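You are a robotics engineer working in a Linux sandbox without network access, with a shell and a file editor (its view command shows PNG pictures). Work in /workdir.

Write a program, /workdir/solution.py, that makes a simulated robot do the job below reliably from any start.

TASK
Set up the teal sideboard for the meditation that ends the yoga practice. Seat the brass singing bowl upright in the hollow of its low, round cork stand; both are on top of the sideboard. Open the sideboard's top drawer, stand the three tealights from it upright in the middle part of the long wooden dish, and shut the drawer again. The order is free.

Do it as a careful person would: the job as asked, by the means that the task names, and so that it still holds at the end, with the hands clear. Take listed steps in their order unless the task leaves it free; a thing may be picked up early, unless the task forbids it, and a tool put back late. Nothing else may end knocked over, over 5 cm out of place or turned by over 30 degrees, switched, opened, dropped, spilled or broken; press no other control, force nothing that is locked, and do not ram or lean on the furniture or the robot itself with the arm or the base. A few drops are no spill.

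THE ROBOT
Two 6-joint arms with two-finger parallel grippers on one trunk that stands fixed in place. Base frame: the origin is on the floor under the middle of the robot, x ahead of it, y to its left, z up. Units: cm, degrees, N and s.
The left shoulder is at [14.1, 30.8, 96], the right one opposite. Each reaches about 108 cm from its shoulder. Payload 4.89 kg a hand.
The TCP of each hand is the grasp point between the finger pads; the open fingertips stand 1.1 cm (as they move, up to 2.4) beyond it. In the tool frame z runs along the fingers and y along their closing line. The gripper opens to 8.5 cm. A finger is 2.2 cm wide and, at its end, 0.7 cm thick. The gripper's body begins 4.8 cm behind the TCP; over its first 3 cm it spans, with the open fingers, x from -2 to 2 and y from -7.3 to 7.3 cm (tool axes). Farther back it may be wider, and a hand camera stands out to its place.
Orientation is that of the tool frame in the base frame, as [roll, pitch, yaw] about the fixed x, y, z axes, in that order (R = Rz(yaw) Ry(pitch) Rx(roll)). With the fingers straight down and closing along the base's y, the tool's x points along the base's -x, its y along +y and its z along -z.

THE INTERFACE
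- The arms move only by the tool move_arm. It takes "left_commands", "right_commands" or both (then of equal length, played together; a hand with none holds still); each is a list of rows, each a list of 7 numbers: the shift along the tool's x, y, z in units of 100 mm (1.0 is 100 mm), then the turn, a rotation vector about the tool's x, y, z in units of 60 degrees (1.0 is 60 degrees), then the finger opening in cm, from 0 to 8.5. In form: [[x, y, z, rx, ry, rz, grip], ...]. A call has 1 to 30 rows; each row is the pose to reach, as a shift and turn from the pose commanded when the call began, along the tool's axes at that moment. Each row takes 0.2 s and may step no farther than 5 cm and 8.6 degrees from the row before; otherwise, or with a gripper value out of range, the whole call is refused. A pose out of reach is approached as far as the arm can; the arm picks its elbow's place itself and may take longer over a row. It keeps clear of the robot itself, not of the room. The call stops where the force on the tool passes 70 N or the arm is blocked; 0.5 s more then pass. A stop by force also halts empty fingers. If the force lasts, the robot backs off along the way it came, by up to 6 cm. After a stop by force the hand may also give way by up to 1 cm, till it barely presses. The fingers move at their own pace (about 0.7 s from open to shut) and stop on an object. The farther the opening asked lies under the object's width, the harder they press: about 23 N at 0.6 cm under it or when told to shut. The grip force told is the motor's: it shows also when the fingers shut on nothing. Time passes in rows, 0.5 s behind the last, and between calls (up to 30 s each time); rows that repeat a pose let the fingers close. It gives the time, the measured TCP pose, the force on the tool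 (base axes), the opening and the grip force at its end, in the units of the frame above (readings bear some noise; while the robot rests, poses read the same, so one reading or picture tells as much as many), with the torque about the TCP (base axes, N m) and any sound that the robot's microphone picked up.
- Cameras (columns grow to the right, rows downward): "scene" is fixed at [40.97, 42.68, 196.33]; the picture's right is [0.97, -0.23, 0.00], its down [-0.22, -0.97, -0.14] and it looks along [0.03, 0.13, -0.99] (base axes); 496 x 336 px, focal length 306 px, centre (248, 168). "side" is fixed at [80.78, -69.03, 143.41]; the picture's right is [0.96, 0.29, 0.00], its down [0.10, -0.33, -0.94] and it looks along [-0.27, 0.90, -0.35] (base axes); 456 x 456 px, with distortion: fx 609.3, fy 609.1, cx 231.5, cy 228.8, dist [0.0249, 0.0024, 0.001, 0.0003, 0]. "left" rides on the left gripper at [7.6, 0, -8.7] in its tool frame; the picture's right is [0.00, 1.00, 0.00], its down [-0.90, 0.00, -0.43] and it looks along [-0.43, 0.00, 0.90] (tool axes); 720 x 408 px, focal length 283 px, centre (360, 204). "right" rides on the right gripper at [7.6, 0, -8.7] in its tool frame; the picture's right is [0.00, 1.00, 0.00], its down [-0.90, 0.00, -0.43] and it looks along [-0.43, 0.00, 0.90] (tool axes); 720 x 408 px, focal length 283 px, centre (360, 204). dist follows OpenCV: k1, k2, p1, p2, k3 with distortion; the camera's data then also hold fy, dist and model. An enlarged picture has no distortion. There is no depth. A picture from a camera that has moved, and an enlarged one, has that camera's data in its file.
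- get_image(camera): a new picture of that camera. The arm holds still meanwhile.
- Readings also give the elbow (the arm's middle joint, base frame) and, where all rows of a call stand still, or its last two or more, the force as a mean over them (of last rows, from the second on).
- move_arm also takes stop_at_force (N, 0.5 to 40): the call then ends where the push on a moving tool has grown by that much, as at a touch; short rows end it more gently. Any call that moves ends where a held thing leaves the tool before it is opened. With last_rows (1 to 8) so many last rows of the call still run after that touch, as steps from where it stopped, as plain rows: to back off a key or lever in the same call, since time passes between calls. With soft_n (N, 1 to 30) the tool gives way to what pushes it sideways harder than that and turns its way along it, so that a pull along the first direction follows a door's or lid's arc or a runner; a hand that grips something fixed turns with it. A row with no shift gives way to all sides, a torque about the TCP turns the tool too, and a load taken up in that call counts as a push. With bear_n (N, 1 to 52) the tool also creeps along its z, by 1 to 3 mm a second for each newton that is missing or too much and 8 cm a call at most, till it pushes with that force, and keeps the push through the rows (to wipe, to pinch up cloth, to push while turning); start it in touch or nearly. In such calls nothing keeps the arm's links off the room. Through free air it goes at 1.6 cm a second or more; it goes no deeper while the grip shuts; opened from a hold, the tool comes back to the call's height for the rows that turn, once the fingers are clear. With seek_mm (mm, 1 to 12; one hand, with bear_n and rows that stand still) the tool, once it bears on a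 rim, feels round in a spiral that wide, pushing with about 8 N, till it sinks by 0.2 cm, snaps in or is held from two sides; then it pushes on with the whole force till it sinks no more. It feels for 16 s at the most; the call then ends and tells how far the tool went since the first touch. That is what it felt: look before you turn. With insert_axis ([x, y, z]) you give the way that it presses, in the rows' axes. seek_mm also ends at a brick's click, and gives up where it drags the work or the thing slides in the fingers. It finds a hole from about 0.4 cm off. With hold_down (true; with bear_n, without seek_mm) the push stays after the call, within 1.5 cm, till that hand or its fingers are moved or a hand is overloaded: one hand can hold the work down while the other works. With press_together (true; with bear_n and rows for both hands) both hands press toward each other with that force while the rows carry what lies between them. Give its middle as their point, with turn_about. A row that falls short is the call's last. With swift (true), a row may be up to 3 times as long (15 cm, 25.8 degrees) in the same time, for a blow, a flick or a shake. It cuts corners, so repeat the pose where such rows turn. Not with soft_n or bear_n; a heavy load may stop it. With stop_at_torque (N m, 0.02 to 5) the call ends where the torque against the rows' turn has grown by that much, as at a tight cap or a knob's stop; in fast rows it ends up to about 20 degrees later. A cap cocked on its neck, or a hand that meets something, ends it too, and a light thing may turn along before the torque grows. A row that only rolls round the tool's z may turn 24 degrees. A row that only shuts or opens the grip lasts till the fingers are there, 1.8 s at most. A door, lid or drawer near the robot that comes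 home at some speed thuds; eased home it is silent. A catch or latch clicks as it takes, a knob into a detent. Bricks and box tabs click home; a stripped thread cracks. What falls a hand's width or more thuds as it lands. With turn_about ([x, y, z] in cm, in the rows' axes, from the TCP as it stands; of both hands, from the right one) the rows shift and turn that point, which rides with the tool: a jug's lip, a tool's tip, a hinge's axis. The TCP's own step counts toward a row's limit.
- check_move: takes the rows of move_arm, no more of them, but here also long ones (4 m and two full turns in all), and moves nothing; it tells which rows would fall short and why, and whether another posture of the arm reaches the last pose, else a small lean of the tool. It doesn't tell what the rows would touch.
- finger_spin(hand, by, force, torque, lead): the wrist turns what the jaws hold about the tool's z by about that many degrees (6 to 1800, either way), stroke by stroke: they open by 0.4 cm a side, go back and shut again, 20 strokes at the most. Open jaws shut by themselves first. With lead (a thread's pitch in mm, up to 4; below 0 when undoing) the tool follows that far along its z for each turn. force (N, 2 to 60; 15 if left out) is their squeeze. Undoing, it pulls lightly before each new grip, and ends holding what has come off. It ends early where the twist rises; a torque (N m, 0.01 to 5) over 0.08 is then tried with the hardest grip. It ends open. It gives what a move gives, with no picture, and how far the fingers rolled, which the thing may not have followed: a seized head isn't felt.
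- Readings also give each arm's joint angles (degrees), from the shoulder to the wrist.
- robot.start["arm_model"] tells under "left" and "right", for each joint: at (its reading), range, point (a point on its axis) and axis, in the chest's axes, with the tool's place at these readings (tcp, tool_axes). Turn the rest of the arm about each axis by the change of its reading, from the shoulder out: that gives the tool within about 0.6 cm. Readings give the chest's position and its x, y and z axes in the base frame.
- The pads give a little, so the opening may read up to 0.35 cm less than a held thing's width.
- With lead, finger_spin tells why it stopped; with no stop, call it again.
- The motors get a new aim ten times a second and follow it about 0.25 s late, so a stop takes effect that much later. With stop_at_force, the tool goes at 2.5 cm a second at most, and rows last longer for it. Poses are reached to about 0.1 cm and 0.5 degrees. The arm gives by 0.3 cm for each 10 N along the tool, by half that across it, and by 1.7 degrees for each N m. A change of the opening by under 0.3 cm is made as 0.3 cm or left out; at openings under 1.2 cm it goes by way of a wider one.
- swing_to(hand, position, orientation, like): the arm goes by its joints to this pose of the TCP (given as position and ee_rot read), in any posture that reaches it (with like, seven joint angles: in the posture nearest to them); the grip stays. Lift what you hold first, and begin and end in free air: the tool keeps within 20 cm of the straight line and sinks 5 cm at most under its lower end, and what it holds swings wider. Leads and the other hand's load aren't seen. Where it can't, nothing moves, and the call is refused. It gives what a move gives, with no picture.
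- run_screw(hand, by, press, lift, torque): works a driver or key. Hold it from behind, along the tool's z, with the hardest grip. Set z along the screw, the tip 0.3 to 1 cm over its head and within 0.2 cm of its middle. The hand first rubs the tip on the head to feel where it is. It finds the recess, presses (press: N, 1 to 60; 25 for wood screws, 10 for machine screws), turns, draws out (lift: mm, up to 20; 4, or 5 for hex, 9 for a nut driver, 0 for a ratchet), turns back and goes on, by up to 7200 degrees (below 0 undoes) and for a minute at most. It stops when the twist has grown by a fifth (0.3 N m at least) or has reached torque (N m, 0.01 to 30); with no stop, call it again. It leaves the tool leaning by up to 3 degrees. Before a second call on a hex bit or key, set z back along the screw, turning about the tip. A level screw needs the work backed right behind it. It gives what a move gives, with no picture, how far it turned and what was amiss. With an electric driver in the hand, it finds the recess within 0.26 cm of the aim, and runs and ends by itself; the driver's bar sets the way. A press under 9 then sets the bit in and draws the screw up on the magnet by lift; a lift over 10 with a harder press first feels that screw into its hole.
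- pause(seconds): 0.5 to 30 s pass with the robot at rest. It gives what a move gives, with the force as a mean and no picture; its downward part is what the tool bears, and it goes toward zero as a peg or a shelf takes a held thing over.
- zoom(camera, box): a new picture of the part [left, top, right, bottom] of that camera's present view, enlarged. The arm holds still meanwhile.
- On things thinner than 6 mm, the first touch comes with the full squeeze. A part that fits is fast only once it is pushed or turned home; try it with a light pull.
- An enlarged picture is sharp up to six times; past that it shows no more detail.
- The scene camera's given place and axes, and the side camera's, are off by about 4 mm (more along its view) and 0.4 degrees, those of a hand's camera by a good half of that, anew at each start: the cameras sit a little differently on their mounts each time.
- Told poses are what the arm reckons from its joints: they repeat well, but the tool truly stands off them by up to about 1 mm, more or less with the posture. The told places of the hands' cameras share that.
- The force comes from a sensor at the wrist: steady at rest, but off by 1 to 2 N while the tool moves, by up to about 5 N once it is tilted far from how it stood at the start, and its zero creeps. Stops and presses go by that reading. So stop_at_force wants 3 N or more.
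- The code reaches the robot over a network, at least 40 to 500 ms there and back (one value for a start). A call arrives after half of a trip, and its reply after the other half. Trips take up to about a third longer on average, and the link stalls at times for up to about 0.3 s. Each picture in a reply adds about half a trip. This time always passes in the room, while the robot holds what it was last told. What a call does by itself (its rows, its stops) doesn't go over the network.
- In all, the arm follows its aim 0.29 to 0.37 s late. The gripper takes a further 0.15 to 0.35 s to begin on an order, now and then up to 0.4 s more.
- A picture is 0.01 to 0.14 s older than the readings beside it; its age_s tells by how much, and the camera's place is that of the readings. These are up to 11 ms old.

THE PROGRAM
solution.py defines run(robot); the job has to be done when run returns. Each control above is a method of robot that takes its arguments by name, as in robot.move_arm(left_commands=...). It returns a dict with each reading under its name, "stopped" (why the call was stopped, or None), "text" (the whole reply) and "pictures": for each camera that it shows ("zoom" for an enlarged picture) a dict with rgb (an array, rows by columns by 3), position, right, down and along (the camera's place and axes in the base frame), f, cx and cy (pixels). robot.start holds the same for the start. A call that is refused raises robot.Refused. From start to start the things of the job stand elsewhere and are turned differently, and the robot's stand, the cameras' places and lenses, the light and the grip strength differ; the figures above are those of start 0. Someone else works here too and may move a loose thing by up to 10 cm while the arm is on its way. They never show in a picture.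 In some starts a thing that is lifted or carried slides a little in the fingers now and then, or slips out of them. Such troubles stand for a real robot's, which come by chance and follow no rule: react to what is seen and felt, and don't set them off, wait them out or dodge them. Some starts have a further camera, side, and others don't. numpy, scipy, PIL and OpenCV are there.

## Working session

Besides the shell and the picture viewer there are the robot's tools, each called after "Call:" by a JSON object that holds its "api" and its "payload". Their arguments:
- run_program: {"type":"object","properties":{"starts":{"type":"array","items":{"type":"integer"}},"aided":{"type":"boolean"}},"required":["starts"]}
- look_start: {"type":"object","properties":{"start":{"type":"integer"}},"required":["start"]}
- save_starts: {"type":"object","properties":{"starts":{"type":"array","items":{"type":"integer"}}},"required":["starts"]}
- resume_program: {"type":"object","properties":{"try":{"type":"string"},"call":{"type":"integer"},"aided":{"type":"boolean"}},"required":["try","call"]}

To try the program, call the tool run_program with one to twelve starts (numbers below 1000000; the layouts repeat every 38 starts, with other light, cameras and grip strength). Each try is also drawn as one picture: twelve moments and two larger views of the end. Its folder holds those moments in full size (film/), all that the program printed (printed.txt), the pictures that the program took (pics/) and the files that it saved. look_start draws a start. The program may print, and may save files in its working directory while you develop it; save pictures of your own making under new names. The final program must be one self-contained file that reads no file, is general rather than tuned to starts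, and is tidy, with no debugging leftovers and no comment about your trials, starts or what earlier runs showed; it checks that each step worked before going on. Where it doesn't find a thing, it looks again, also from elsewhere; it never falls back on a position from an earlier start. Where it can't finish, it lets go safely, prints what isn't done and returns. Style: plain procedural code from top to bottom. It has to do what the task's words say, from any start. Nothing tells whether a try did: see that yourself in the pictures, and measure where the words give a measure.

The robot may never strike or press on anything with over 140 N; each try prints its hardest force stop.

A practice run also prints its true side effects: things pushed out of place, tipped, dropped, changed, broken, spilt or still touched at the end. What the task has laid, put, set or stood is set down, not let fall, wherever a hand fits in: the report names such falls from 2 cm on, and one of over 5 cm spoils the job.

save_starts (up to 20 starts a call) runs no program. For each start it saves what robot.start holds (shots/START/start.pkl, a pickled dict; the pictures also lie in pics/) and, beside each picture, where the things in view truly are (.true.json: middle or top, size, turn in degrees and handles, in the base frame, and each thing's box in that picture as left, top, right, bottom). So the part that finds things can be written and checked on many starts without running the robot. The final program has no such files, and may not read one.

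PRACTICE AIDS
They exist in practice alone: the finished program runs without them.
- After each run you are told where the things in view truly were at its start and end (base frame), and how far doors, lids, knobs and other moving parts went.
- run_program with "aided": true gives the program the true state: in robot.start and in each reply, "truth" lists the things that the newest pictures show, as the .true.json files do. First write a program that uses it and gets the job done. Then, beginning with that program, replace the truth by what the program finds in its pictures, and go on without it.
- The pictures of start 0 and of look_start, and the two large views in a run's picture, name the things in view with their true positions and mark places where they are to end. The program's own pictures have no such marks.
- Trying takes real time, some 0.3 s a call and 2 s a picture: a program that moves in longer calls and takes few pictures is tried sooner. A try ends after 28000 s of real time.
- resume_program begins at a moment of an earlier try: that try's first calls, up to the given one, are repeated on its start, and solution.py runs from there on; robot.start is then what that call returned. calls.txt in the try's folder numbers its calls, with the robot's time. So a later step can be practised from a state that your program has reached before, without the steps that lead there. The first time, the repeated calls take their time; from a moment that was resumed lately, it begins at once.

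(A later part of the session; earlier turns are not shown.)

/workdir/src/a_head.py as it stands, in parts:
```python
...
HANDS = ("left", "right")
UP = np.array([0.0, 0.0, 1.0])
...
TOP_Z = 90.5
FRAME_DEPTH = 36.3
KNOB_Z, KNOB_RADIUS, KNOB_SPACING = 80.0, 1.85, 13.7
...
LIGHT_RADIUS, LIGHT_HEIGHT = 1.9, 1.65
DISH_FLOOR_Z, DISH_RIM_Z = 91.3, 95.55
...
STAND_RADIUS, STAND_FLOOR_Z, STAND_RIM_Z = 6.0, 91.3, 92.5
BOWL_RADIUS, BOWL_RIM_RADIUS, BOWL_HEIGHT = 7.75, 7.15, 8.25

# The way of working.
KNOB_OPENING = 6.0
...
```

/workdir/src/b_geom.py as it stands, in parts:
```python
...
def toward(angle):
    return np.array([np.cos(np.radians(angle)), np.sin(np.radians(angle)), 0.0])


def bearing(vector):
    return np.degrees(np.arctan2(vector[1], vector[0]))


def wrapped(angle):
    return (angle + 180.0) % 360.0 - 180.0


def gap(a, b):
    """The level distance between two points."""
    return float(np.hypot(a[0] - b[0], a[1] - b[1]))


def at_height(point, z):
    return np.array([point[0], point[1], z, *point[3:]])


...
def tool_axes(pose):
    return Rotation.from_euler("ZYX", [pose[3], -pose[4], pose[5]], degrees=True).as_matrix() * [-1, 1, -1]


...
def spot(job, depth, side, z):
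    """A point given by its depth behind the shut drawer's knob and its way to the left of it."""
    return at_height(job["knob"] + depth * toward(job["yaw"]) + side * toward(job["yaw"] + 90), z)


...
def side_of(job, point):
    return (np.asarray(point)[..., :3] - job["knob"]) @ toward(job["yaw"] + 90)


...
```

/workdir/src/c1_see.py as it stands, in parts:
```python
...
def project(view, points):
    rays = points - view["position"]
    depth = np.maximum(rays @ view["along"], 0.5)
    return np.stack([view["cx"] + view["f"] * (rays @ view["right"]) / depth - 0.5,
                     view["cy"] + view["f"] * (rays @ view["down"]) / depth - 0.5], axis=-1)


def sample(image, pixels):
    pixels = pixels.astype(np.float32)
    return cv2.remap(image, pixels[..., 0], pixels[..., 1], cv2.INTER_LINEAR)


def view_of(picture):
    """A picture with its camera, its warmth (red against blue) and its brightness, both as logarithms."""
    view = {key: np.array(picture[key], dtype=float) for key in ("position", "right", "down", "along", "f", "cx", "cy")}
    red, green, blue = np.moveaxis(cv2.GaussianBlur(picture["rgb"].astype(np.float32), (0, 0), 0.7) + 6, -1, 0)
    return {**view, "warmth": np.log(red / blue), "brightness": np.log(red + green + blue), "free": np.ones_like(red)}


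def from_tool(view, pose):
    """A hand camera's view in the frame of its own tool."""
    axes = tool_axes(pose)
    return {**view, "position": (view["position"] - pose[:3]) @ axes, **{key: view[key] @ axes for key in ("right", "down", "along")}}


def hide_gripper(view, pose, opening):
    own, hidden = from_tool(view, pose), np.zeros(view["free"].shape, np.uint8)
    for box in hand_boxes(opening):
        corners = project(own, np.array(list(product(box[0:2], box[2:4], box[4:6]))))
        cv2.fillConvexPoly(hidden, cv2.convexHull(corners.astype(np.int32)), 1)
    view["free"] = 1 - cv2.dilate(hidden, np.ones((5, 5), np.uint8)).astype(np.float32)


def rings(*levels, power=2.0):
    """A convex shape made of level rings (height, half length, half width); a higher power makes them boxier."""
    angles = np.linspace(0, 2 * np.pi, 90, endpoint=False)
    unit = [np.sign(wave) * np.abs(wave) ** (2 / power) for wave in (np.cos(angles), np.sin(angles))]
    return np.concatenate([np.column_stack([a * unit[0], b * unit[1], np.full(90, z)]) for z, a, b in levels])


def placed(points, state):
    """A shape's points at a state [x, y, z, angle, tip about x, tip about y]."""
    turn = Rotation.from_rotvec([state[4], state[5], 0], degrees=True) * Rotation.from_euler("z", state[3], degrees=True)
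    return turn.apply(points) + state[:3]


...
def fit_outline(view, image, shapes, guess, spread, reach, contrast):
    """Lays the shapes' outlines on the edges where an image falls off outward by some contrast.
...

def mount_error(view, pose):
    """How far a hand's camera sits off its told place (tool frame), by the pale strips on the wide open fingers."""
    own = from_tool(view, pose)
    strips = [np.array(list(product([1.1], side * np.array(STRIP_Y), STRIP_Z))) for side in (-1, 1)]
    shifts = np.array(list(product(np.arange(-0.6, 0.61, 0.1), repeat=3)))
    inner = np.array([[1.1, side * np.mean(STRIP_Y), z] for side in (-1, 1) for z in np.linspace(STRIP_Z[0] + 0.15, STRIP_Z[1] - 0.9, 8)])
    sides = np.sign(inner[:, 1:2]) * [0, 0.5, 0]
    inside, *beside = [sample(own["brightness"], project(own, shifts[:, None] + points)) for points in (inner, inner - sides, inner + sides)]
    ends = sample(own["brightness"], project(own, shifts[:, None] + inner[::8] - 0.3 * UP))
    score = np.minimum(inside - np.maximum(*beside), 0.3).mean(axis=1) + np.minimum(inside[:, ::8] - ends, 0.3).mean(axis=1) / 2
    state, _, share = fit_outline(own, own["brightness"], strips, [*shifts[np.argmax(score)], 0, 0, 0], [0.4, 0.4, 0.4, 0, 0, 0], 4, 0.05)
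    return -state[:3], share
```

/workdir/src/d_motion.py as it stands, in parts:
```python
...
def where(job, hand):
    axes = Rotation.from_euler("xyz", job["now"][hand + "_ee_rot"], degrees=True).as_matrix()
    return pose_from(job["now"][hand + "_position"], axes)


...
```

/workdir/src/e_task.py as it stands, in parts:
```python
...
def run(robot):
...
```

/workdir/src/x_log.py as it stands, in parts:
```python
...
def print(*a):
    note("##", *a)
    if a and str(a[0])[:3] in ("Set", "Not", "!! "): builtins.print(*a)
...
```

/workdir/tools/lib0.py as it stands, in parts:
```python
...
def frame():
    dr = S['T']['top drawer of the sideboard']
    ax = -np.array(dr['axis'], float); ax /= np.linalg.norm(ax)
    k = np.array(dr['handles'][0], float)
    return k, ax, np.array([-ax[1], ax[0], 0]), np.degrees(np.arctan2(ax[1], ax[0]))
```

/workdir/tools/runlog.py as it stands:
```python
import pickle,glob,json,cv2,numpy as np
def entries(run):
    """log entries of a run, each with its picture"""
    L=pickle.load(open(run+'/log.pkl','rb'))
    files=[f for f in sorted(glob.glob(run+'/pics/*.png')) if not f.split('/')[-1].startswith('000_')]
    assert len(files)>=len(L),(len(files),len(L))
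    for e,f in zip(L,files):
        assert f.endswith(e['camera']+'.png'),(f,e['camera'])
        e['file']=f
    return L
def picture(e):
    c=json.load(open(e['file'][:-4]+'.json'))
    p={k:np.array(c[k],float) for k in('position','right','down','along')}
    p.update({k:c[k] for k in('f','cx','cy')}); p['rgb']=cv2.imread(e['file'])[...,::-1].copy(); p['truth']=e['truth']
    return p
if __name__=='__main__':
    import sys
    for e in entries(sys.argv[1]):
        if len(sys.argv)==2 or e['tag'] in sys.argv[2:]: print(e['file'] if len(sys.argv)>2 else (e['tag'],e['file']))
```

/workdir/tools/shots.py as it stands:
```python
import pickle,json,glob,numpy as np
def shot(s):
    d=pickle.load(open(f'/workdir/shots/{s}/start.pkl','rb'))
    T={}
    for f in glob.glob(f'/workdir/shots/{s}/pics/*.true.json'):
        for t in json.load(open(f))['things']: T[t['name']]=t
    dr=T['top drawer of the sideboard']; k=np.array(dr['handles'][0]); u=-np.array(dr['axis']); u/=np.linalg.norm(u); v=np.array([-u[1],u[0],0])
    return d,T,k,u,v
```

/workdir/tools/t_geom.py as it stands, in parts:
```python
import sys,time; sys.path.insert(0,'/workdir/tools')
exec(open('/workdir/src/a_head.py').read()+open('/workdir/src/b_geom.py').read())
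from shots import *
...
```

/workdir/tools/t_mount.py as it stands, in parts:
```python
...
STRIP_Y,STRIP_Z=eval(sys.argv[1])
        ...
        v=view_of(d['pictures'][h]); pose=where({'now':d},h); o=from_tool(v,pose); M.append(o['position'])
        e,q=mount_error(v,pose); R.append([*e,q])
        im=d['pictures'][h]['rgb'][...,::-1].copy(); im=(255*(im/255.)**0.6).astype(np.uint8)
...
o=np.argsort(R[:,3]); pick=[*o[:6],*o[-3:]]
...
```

View /workdir/view/m.png

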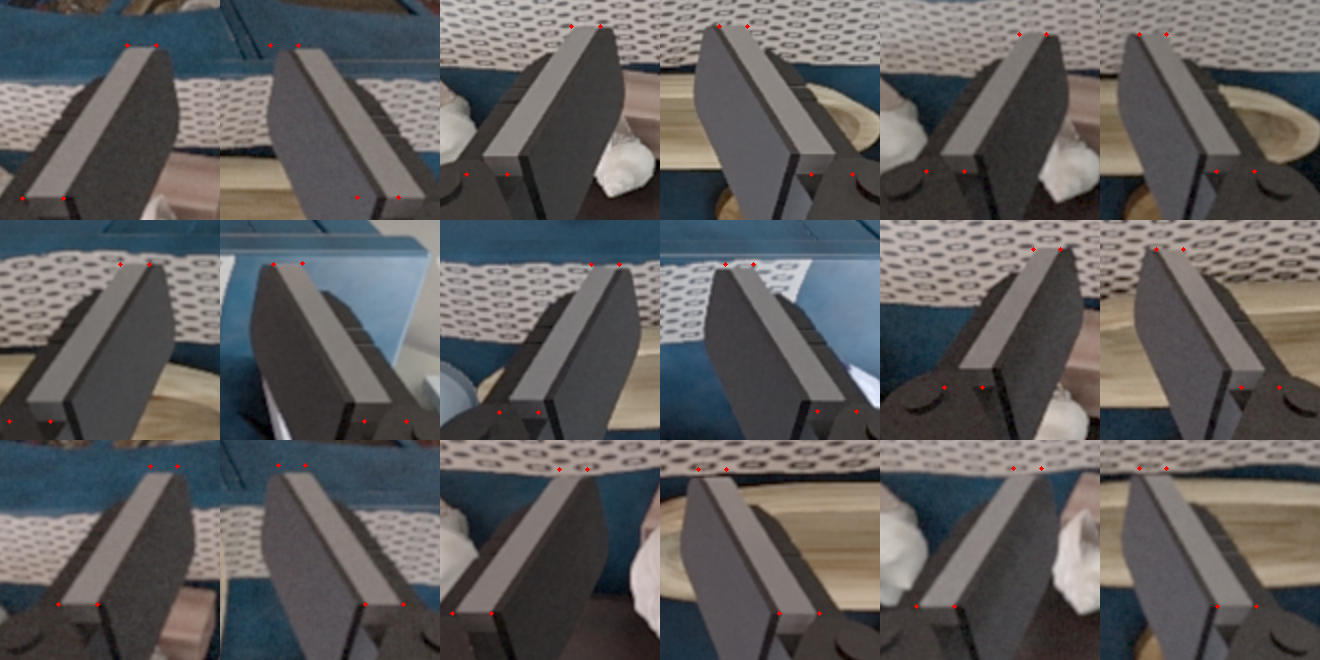

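```bash
cd /workdir; python3 - <<'EOF'
s=open('src/c1_see.py').read()
s=s[:s.index('def mount_error(')]+'''def mount_error(view, pose):
    """How far a hand's camera sits off its told place (tool frame), by the pale strips on the wide open fingers."""
    own = from_tool(view, pose)
    strips = [np.array(list(product([1.1], side * np.array(STRIP_Y), STRIP_Z))) for side in (-1, 1)]
    middle = np.array([[1.1, side * np.mean(STRIP_Y), z] for side in (-1, 1) for z in np.linspace(-1.8, -0.4, 6)])
    aside = np.sign(middle[:, 1:2]) * [0, 0.45, 0]
    shifts = np.array(list(product(np.arange(-0.7, 0.71, 0.07), np.arange(-0.6, 0.61, 0.06), [0])))
    inside, *beside = [sample(own["brightness"], project(own, shifts[:, None] + points)) for points in (middle, middle - aside, middle + aside)]
    shift = shifts[np.argmax(np.minimum(inside - np.maximum(*beside), 0.4).mean(axis=1))]
    lengthwise = np.arange(-1.4, -3.8, -0.02)
    profile = sample(own["brightness"], project(own, middle[::6, None] * [1, 1, 0] + shift + lengthwise[:, None] * UP)).mean(axis=0)
    shift[2] = lengthwise[np.argmax(profile < profile[:15].mean() - 0.4 * (profile[:15].mean() - np.percentile(profile, 25)))] - STRIP_Z[0]
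    state, _, share = fit_outline(own, own["brightness"], strips, [*shift, 0, 0, 0], [0.3, 0.3, 0.1, 0, 0, 0], 4, 0.05)
    return -state[:3], share
'''
open('src/c1_see.py','w').write(s)
EOF
python3 tools/t_mount.py "(4.42,5.0),(-2.62,0.9)"
```

```text
4.3776490688323975 [ 7.57072091e+00  3.63583880e-03 -8.68364648e+00] [0.02874518 0.02414488 0.0581517 ]
mean [ 0.068  0.018 -0.084  0.903] std [0.182 0.147 0.289 0.042] max [0.51 0.33 0.78 1.  ]
[0.82 0.84 0.85 0.85 0.85 0.85 0.85 0.85 0.86 0.86 0.86 0.86 0.86 0.86
 0.86 0.87 0.87 0.87 0.87 0.87 0.87 0.87 0.88 0.88 0.88 0.88 0.88 0.88
 0.89 0.89 0.89 0.9  0.9  0.9  0.9  0.9  0.9  0.9  0.9  0.9  0.9  0.9
 0.9  0.9  0.9  0.9  0.91 0.92 0.92 0.92 0.92 0.92 0.92 0.92 0.92 0.92
 0.92 0.92 0.92 0.93 0.93 0.94 0.94 0.94 0.94 0.94 0.94 0.95 0.96 0.99
 0.99 1.   1.   1.   1.   1.  ]
[[0.04, 0.2, -0.14, 0.82], [-0.09, -0.13, -0.44, 0.84], [0.17, 0.24, 0.12, 0.85], [0.04, -0.01, 0.17, 0.85], [-0.15, -0.27, -0.16, 0.85], [0.05, 0.09, -0.24, 0.85], [0.1, -0.17, -0.17, 1.0], [-0.3, 0.16, 0.16, 1.0], [0.09, -0.05, -0.18, 1.0]]
```

View /workdir/view/m.png

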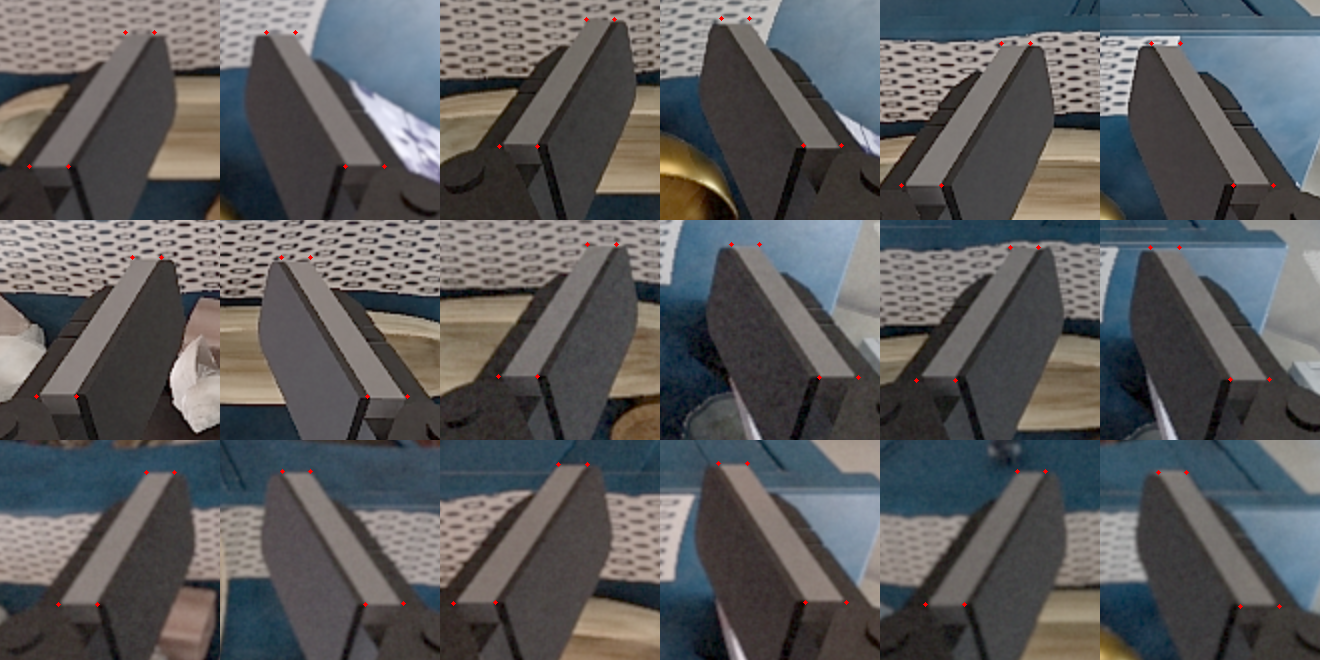

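```bash
cd /workdir; python3 - <<'EOF'
s=open('src/a_head.py').read()
s=s.replace("# The way of working.","""# The pale strip on the side of a wide open finger, in the tool frame.
STRIP_Y, STRIP_Z = (4.38, 4.95), (-2.6, 0.92)

# The way of working.""")
open('src/a_head.py','w').write(s)
EOF
cat > src/c2_find.py <<'EOF'


def flatten(view, origin, axes, halves, cell):
    """A grid of points on a plane, and the pixels at which a view shows them."""
    first, second = np.meshgrid(*[np.arange(-half, half + cell, cell) for half in halves])
    grid = origin + first[..., None] * axes[0] + second[..., None] * axes[1]
    return grid, project(view, grid)


def mean_under(values, free, kernel):
    """The mean of the values in view under a kernel at each place, and how much of the kernel is in view."""
    kernel = kernel.astype(np.float32) / kernel.sum()
    total, shown = [cv2.filter2D(layer, -1, kernel, borderType=cv2.BORDER_CONSTANT) for layer in (values * free, free)]
    return total / np.maximum(shown, 0.05), shown


def likely_places(view, image, ring, origin, axes, halves, angles, band, count):
    """The places and angles on a plane at which an image is highest inside a ring as against just outside."""
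    cell, size = band / 3, np.abs(ring[:, :2]).max() + band
    grid, pixels = flatten(view, origin, axes, np.add(halves, size), cell)
    values, free = sample(image, pixels), sample(view["free"], pixels)
    margin, scores = int(size / cell), []
    for angle in angles:
        body = np.zeros((2 * margin + 3, 2 * margin + 3), np.uint8)
        cv2.fillConvexPoly(body, np.round((placed(ring, [0, 0, 0, angle, 0, 0])[:, :2] / cell + margin + 1) * 16).astype(np.int32), 1, shift=4)
        brush = cv2.getStructuringElement(cv2.MORPH_ELLIPSE, (7, 7))
        inside, shown = mean_under(values, free, body - cv2.erode(body, brush))
        outside, _ = mean_under(values, free, cv2.dilate(body, brush) - body)
        scores.append(((inside - outside) * np.clip(2.5 * shown - 0.5, 0, 1))[margin:-margin, margin:-margin])
    grid, score, best = grid[margin:-margin, margin:-margin], np.max(scores, axis=0), np.argmax(scores, axis=0)
    places = []
    while len(places) < count and score.max() > 0.04:
        peak = np.unravel_index(np.argmax(score), score.shape)
        places.append([*grid[peak], angles[best[peak]], 0, 0])
        score[np.linalg.norm(grid - grid[peak], axis=-1) < 3] = 0
    return places


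def pixels_of(view, point, length):
    """How many pixels a length at a point covers."""
    return length * float(view["f"]) / max((point[:3] - view["position"]) @ view["along"], 1.0)


def find_all(view, image, shape, origin, axes, halves, angles, spread, count):
    """Where a shape shows near a plane, as (share of its outline on an edge, state), the best first."""
    band, found = min(np.abs(shape[:, 1]).max() / 4, 1.0), []
    for place in likely_places(view, image, shape[:90], origin, axes, halves, angles, band, count):
        state, shown, share = fit_outline(view, image, [shape], place, spread, max(pixels_of(view, np.array(place), band), 4), 0.06)
        if shown > 0.3 and share > 0.55:
            found.append((share, state))
    return sorted(found, key=lambda entry: -entry[0])


def level_axes(job):
    return toward(job["yaw"]), toward(job["yaw"] + 90)


def warm(view):
    """Wood, cork and brass are all warmer than the teal top."""
    return np.clip(view["warmth"] - view["grey"], -0.5, 1.0)


def find_on_top(view, job, shape, z, near, reach, angles=(0,), spread=(1, 1, 0, 0, 0, 0)):
    """The state of a warm thing on the sideboard, within some reach of a point or else anywhere; None if it does not show."""
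    depths = (2, FRAME_DEPTH - 1.5)
    if near is None:
        near, halves = spot(job, np.mean(depths), 0, z), (np.ptp(depths) / 2, 75)
    else:
        halves = (reach, reach)
    found = find_all(view, warm(view), shape, at_height(near[:3], z), np.eye(3), halves, angles, spread, 4)
    return found
EOF
cat > tools/t_shape.py <<'EOF'
import sys; sys.path.insert(0,'/workdir/tools')
exec(''.join(open('/workdir/src/'+f).read() for f in ('a_head.py','b_geom.py','c1_see.py','c2_find.py','d_motion.py')))
from runlog import *
from shots import shot
import glob
def views(run):
    s=int(run.split('start')[1]); d,*_=shot(s)
    off={h:mount_error(view_of(d['pictures'][h]),where({'now':d},h))[0] for h in HANDS}
    for e in entries(run):
        p=picture(e); v=view_of(p); v['rgb']=p['rgb']
        if e['camera'] in HANDS:
            pose=where(e,e['camera']); v['position']=v['position']+tool_axes(pose)@off[e['camera']]; hide_gripper(v,pose,e['now'][e['camera']+'_width'])
        yield e,v
def tr(e,name): return [t for t in e['truth'] if t['name']==name]
if __name__=='__main__':
    from cam import grid
    ims=[]
    def flat(v,o,a,b,h,res):
        g,px=flatten(v,o,(a,b),(h,h),res); return grid(sample(v['rgb'],px),(-h,h),(-h,h),res,1,0.7)
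    V=list(views('runs/017_start18'))+list(views('runs/017_start34'))
    for tag,k in(('stand',0),('bowl low',0),('bowl low',1)):
        e,v=[x for x in V if x[0]['tag']==tag][k]; o=np.array([*tr(e,'bowl ring')[0]['top'][:2],92.5]); a=at_height(v['position']-o,0); r=np.linalg.norm(a); a/=r
        print('stand cam',r,v['position'][2]); ims.append(flat(v,o,a,np.cross(UP,a),8,0.04))
    for tag,k in(('bowl above',0),('bowl above',3),('bowl after',1)):
        e,v=[x for x in V if x[0]['tag']==tag][k]; o=np.array(tr(e,'singing bowl')[0]['centre'])+4.1*UP; a=at_height(v['position']-o,0); r=np.linalg.norm(a); a/=r
        print('bowl cam',r,v['position'][2],o[2]); ims.append(flat(v,o,a,np.cross(UP,a),9,0.045))
    cv2.imwrite('view/m.png',np.vstack([np.hstack([i[:400,:400] for i in ims[k:k+3]]) for k in(0,3)]))
EOF
python3 tools/t_mount.py "(4.38,4.95),(-2.6,0.92)" | sed -n 2p; python3 tools/t_shape.py
```

```text
mean [ 0.007  0.018 -0.005  0.902] std [0.181 0.146 0.286 0.041] max [0.45 0.33 0.69 1.  ]
stand cam 5.567236909314393 114.8032942880718
stand cam 12.531452238071168 108.42469162319388
stand cam 13.539756703106619 108.60520949177406
bowl cam 7.861274888612646 117.36334055753485 98.8
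bowl cam 8.001890991280487 113.14602293528442 98.8
bowl cam 7.99974842217088 117.60441518204817 99.69999999999999
```

View /workdir/view/m.png

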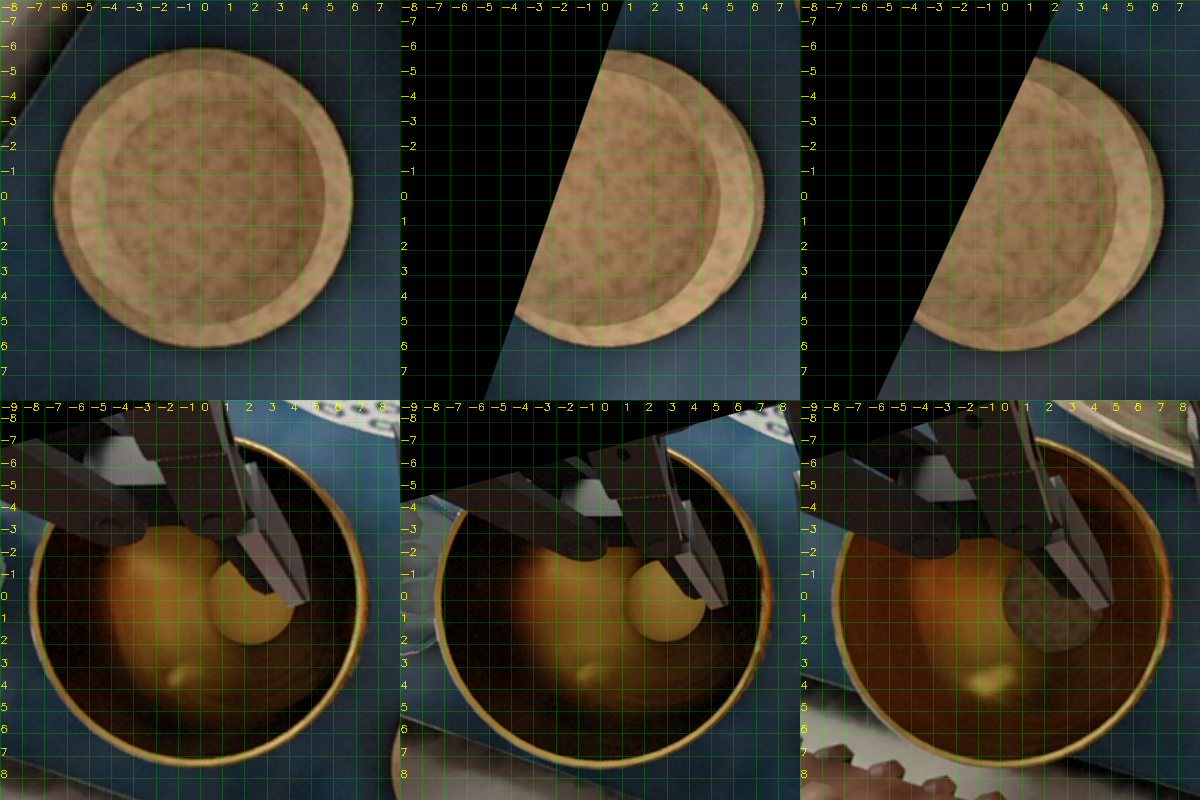

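```bash
cd /workdir; python3 - <<'EOF'
s=open('src/c1_see.py').read()
s=s.replace('''"brightness": np.log(red + green + blue), "free": np.ones_like(red)}''','''"brightness": np.log(red + green + blue), "free": np.ones_like(red), "grey": 0.0}''')
s=s.replace('''    return -state[:3], share
''','''    return -state[:3], float(sample(own["warmth"], project(own, middle[None] + state[:3])).mean()), share
''').replace('"""How far a hand\'s camera sits off its told place (tool frame), by the pale strips on the wide open fingers."""','''"""Judges a hand's camera by the pale strips on the wide open fingers.

    Gives how far it sits off its told place (tool frame), the warmth at which it shows grey, and how well the strips fit.
    """''')
open('src/c1_see.py','w').write(s)
s=open('src/c2_find.py').read()
s=s.replace("places.append([*grid[peak], angles[best[peak]], 0, 0])","places.append(np.array([*grid[peak], angles[best[peak]] + bearing(axes[0]), 0, 0]))")
s=s[:s.index('def find_all(')]+'''def best_fits(view, image, shape, places, spread, reach):
    """The places at which a shape's outline really shows, refined, the best first."""
    fits = [fit_outline(view, image, [shape], place, spread, np.clip(pixels_of(view, place, reach), 4, 25), 0.06) for place in places]
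    return [(state, share) for state, shown, share in sorted(fits, key=lambda fit: -fit[2]) if shown > 0.25 and share > 0.55]


def level_axes(job):
    return toward(job["yaw"]), toward(job["yaw"] + 90)


def warm(view):
    """Wood, cork, brass and the knob are all warmer than the teal paint."""
    return np.clip(view["warmth"] - view["grey"], -0.8, 1.0)


def find_on_top(view, job, name, anywhere=False):
    """The state of the dish, the stand or the bowl: at its known place, else near it; None if it does not show."""
    shape, z, spread = {"dish": (rings((0, 18.05, 4.55), (-1.5, 17.2, 4.35), (-3.05, 15.5, 3.93), power=2.5), DISH_RIM_Z, [1, 1, 0, 3, 0, 0]),
                        "stand": (rings((-0.5, 6, 6), (0, 5.1, 5.1), (-2, 6, 6)), STAND_RIM_Z, [1, 1, 0, 0, 0, 0]),
                        "bowl": (rings((0, 7.45, 7.45), (-1.6, 7.7, 7.7), (-3.2, 7.78, 7.78), (-4.7, 7.3, 7.3), (-5.9, 6.4, 6.4)),
                                 TOP_Z + BOWL_HEIGHT, [1, 1, 1, 0, 3, 3])}[name]
    image, middle, halves = warm(view), spot(job, 19, 0, z), (16, 70)
    if anywhere:
        spread = np.multiply(spread, [1, 1, 0, 1, 0, 0])
    else:
        fits = best_fits(view, image, shape, [job[name]], spread, 1.0)
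        if fits and fits[0][1] > 0.7:
            return fits[0][0]
        middle, halves = spot(job, 19, side_of(job, job[name]), z), (16, 14)
    angles = np.arange(-90, 90, 4.0) if name == "dish" else [0.0]
    places = likely_places(view, image, shape[:90], middle, level_axes(job), halves, angles, 1.0, 4)
    fits = best_fits(view, image, shape, places, spread, 1.0)
    return fits[0][0] if fits else None


def find_knob(view, job, near, halves):
    """The middle of the top drawer's knob, sought on the sideboard's front round a point; None if it does not show."""
    heights = np.linspace(-0.98, 0.98, 11)
    shape = rings(*[(KNOB_RADIUS * up, KNOB_RADIUS * wide, wide) for up, wide in zip(heights, np.sqrt(1 - heights ** 2))])
    places = likely_places(view, warm(view), rings((0, KNOB_RADIUS, KNOB_RADIUS)), near, (toward(job["yaw"] + 90), UP), halves, [0.0], 0.5, 4)
    for place in places:
        place[:3] = view["position"] + (place[:3] - view["position"]) * (KNOB_Z - view["position"][2]) / (place[2] - view["position"][2])
    fits = best_fits(view, warm(view), shape, places, [1, 1, 0, 0, 0, 0], 0.6)
    return fits[0][0][:3] if fits else None


def find_lights(view, middle, axes, halves, count=5):
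    """The middles of the tealights' tops on a level plane round a point. They are the plain grey discs."""
    image, top = -np.abs(warm(view)), rings((0, LIGHT_RADIUS, LIGHT_RADIUS))
    places = likely_places(view, image, top, middle, axes, halves, [0.0], 0.6, count)
    lights = []
    for state, share in best_fits(view, image, top, places, [1, 1, 0, 0, 0, 0], 0.6):
        pixels = project(view, placed(top * 0.6, state))[None]
        free = sample(view["free"], pixels) > 0.99
        if free.any() and np.median(sample(image, pixels)[free]) > -0.25 and all(gap(state, light) > 3 for light in lights):
            lights.append(state[:3])
    return lights


def find_front(view):
    """Where the sideboard stands, by the lace runner along the front of its teal top: a first guess of the knob, and the yaw."""
    cell, length, width = 0.6, 108, 8.6
    grid, pixels = flatten(view, np.array([70.0, 0.0, TOP_Z]), np.eye(3), (75, 130), cell)
    free, warmth = sample(view["free"], pixels), sample(view["warmth"], pixels)
    pattern = np.sqrt(np.maximum(cv2.cornerMinEigenVal(view["brightness"], 5, 1), 0))
    pattern = np.clip(sample(pattern / np.percentile(pattern, 97), pixels), 0, 1)
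    usual = np.median(warmth[free > 0.5])
    lace, teal = pattern * np.exp(-((warmth - usual) / 0.4) ** 2), np.clip((usual - warmth) / 0.5, 0, 1) * (1 - pattern)
    first, second = np.meshgrid(*[np.arange(-100, 101) * cell] * 2)
    best = (0.0, None, None)
    for yaw in np.arange(-60, 60.1, 1.0):
        depth, side = (first * toward(angle)[0] + second * toward(angle)[1] for angle in (yaw, yaw + 90))
        runner, behind = (np.abs(depth) < width / 2) & (np.abs(side) < length / 2), (np.abs(depth - 18) < 12) & (np.abs(side) < length / 2)
        around = (np.abs(depth) < width / 2 + 3) & (np.abs(side) < length / 2 + 6) & ~runner
        (inside, shown), (outside, _), (paint, _) = mean_under(lace, free, runner), mean_under(lace, free, around), mean_under(teal, free, behind)
        score = (inside - outside) * np.minimum(paint, 0.3) * np.sqrt(np.maximum(shown, 0))
        peak = np.unravel_index(np.argmax(score), score.shape)
        if score[peak] > best[0]:
            best = (score[peak], at_height(grid[peak] - 5.2 * toward(yaw) + 2.3 * toward(yaw + 90), KNOB_Z), yaw)
    return best
'''
open('src/c2_find.py','w').write(s)
EOF
cat > tools/t_survey.py <<'EOF'
import sys; sys.path.insert(0,'/workdir/tools')
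exec(''.join(open('/workdir/src/'+f).read() for f in ('a_head.py','b_geom.py','c1_see.py','c2_find.py','d_motion.py')))
from shots import *
import time
def one(s):
    d,T,k,u,v=shot(s); t0=time.time()
    view=view_of(d['pictures']['scene']); sc,kn,yaw=find_front(view)
    job=dict(knob=kn,yaw=yaw); o='%2d sc %.3f knob %5.1f %5.1f yaw %4.1f'%(s,sc,(kn-k)@u,(kn-k)@v,yaw-bearing(u))
    for n,t in(('dish',T['long dish']['top']),('stand',T['bowl ring']['top']),('bowl',T['singing bowl']['centre'])):
        st=find_on_top(view,job,n,True); o+=' %s %s'%(n[0],'NONE' if st is None else '%.1f'%gap(st,t))
        if n=='dish' and st is not None: o+='/%.0f'%(wrapped(2*(st[3]-T['long dish']['yaw']))/2)
    return o+' %.0fs'%(time.time()-t0)
if __name__=='__main__':
    from multiprocessing import Pool
    cv2.setNumThreads(1)
    R=Pool(2).map(one,eval(sys.argv[1]))
    for i,r in enumerate(R): print(r,end=' | ' if i%2==0 else '\n')
EOF
sed -i 's/e,q=mount_error/e,_,q=mount_error/' tools/t_mount.py; OMP_NUM_THREADS=1 python3 tools/t_survey.py "range(38)"
```

```text
 0 sc 0.108 knob   0.7   1.0 yaw  0.0 d 0.7/0 s 0.2 b 0.1 7s |  1 sc 0.097 knob   0.2   0.1 yaw  0.0 d 0.5/-0 s 0.5 b 0.5 7s
 2 sc 0.152 knob   0.6   1.1 yaw  0.0 d 1.5/0 s 1.0 b 0.7 7s |  3 sc 0.045 knob   0.6  -0.7 yaw  0.0 d 0.7/0 s 0.7 b 0.6 7s
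 4 sc 0.080 knob   1.8  -0.7 yaw  0.0 d 1.9/0 s 1.5 b 2.1 7s |  5 sc 0.138 knob  -0.6  -0.7 yaw  0.0 d 1.2/-0 s 1.7 b 0.9 7s
 6 sc 0.168 knob   0.8   1.7 yaw  0.0 d 1.4/-0 s 1.9 b 1.9 7s |  7 sc 0.147 knob   0.2   0.1 yaw  0.0 d 0.3/-0 s 0.4 b 0.2 7s
 8 sc 0.094 knob  -0.4   0.7 yaw  0.0 d 0.6/-1 s 0.8 b 0.3 7s |  9 sc 0.145 knob   0.2   0.1 yaw  0.0 d 0.2/0 s 0.3 b 3.4 8s
10 sc 0.041 knob -21.1 -63.5 yaw -14.0 d 7.6/-4 s 26.0 b NONE 6s | 11 sc 0.053 knob   0.2  -0.5 yaw  0.0 d 0.4/0 s 0.9 b 0.3 7s
12 sc 0.121 knob   1.0   0.1 yaw  0.0 d 1.2/-0 s 1.2 b 0.9 7s | 13 sc 0.065 knob   0.8  -1.5 yaw  0.0 d 1.3/0 s 0.9 b 0.1 6s
14 sc 0.152 knob   0.2  -0.7 yaw  0.0 d 0.2/1 s 0.6 b 0.3 7s | 15 sc 0.152 knob   0.6   0.3 yaw  0.0 d 0.4/-0 s 0.2 b 0.5 7s
16 sc 0.085 knob   1.4  14.3 yaw  0.0 d 1.5/-0 s 0.9 b 1.0 7s | 17 sc 0.129 knob   0.4   1.1 yaw  0.0 d 0.6/-1 s 1.2 b 1.2 6s
18 sc 0.148 knob   0.4   0.1 yaw  0.0 d 0.9/-1 s 1.0 b 0.6 6s | 19 sc 0.146 knob   0.6  -0.1 yaw  0.0 d 0.9/0 s 23.8 b 0.4 7s
20 sc 0.146 knob   0.6   0.1 yaw  0.0 d 0.8/0 s 0.8 b 1.8 7s | 21 sc 0.124 knob   1.2  -0.5 yaw  0.0 d 1.2/-0 s 0.8 b 0.7 7s
22 sc 0.152 knob   0.2   0.1 yaw  0.0 d 0.6/-0 s 0.8 b 0.4 7s | 23 sc 0.143 knob   0.6   0.5 yaw  0.0 d 1.0/0 s 0.5 b 0.7 7s
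24 sc 0.152 knob   0.8   0.5 yaw  0.0 d 0.5/-1 s 0.5 b 1.9 7s | 25 sc 0.158 knob   1.4  -0.5 yaw  0.0 d 1.1/1 s 0.9 b 1.1 7s
26 sc 0.133 knob   0.8   5.7 yaw  0.0 d 1.0/0 s 0.7 b 1.0 7s | 27 sc 0.115 knob   0.6  -0.5 yaw  0.0 d 0.8/0 s 1.3 b NONE 7s
28 sc 0.061 knob  -0.6  -0.3 yaw  0.0 d 0.3/-0 s 24.6 b 0.2 7s | 29 sc 0.153 knob   0.2   0.5 yaw  0.0 d 0.3/-0 s 0.3 b 0.4 7s
30 sc 0.063 knob   0.4   0.5 yaw  0.0 d 0.4/0 s 0.7 b 0.3 7s | 31 sc 0.130 knob   0.3  -0.2 yaw  0.0 d 1.0/-0 s 0.8 b 0.2 7s
32 sc 0.144 knob   0.6   0.3 yaw  0.0 d 0.8/-0 s 23.2 b 0.7 7s | 33 sc 0.111 knob  -0.6   1.2 yaw -1.0 d 0.5/-0 s 0.4 b 1.2 6s
34 sc 0.122 knob   0.4   0.3 yaw  0.0 d 0.8/0 s 1.0 b 0.8 6s | 35 sc 0.145 knob   1.2  -0.1 yaw  0.0 d 1.0/-1 s 1.1 b 0.8 7s
36 sc 0.127 knob   0.8  -0.3 yaw  0.0 d 1.0/-0 s 0.8 b 0.8 8s | 37 sc 0.177 knob  -0.0  -0.1 yaw  0.0 d 0.6/0 s 20.7 b 2.2 7s
```

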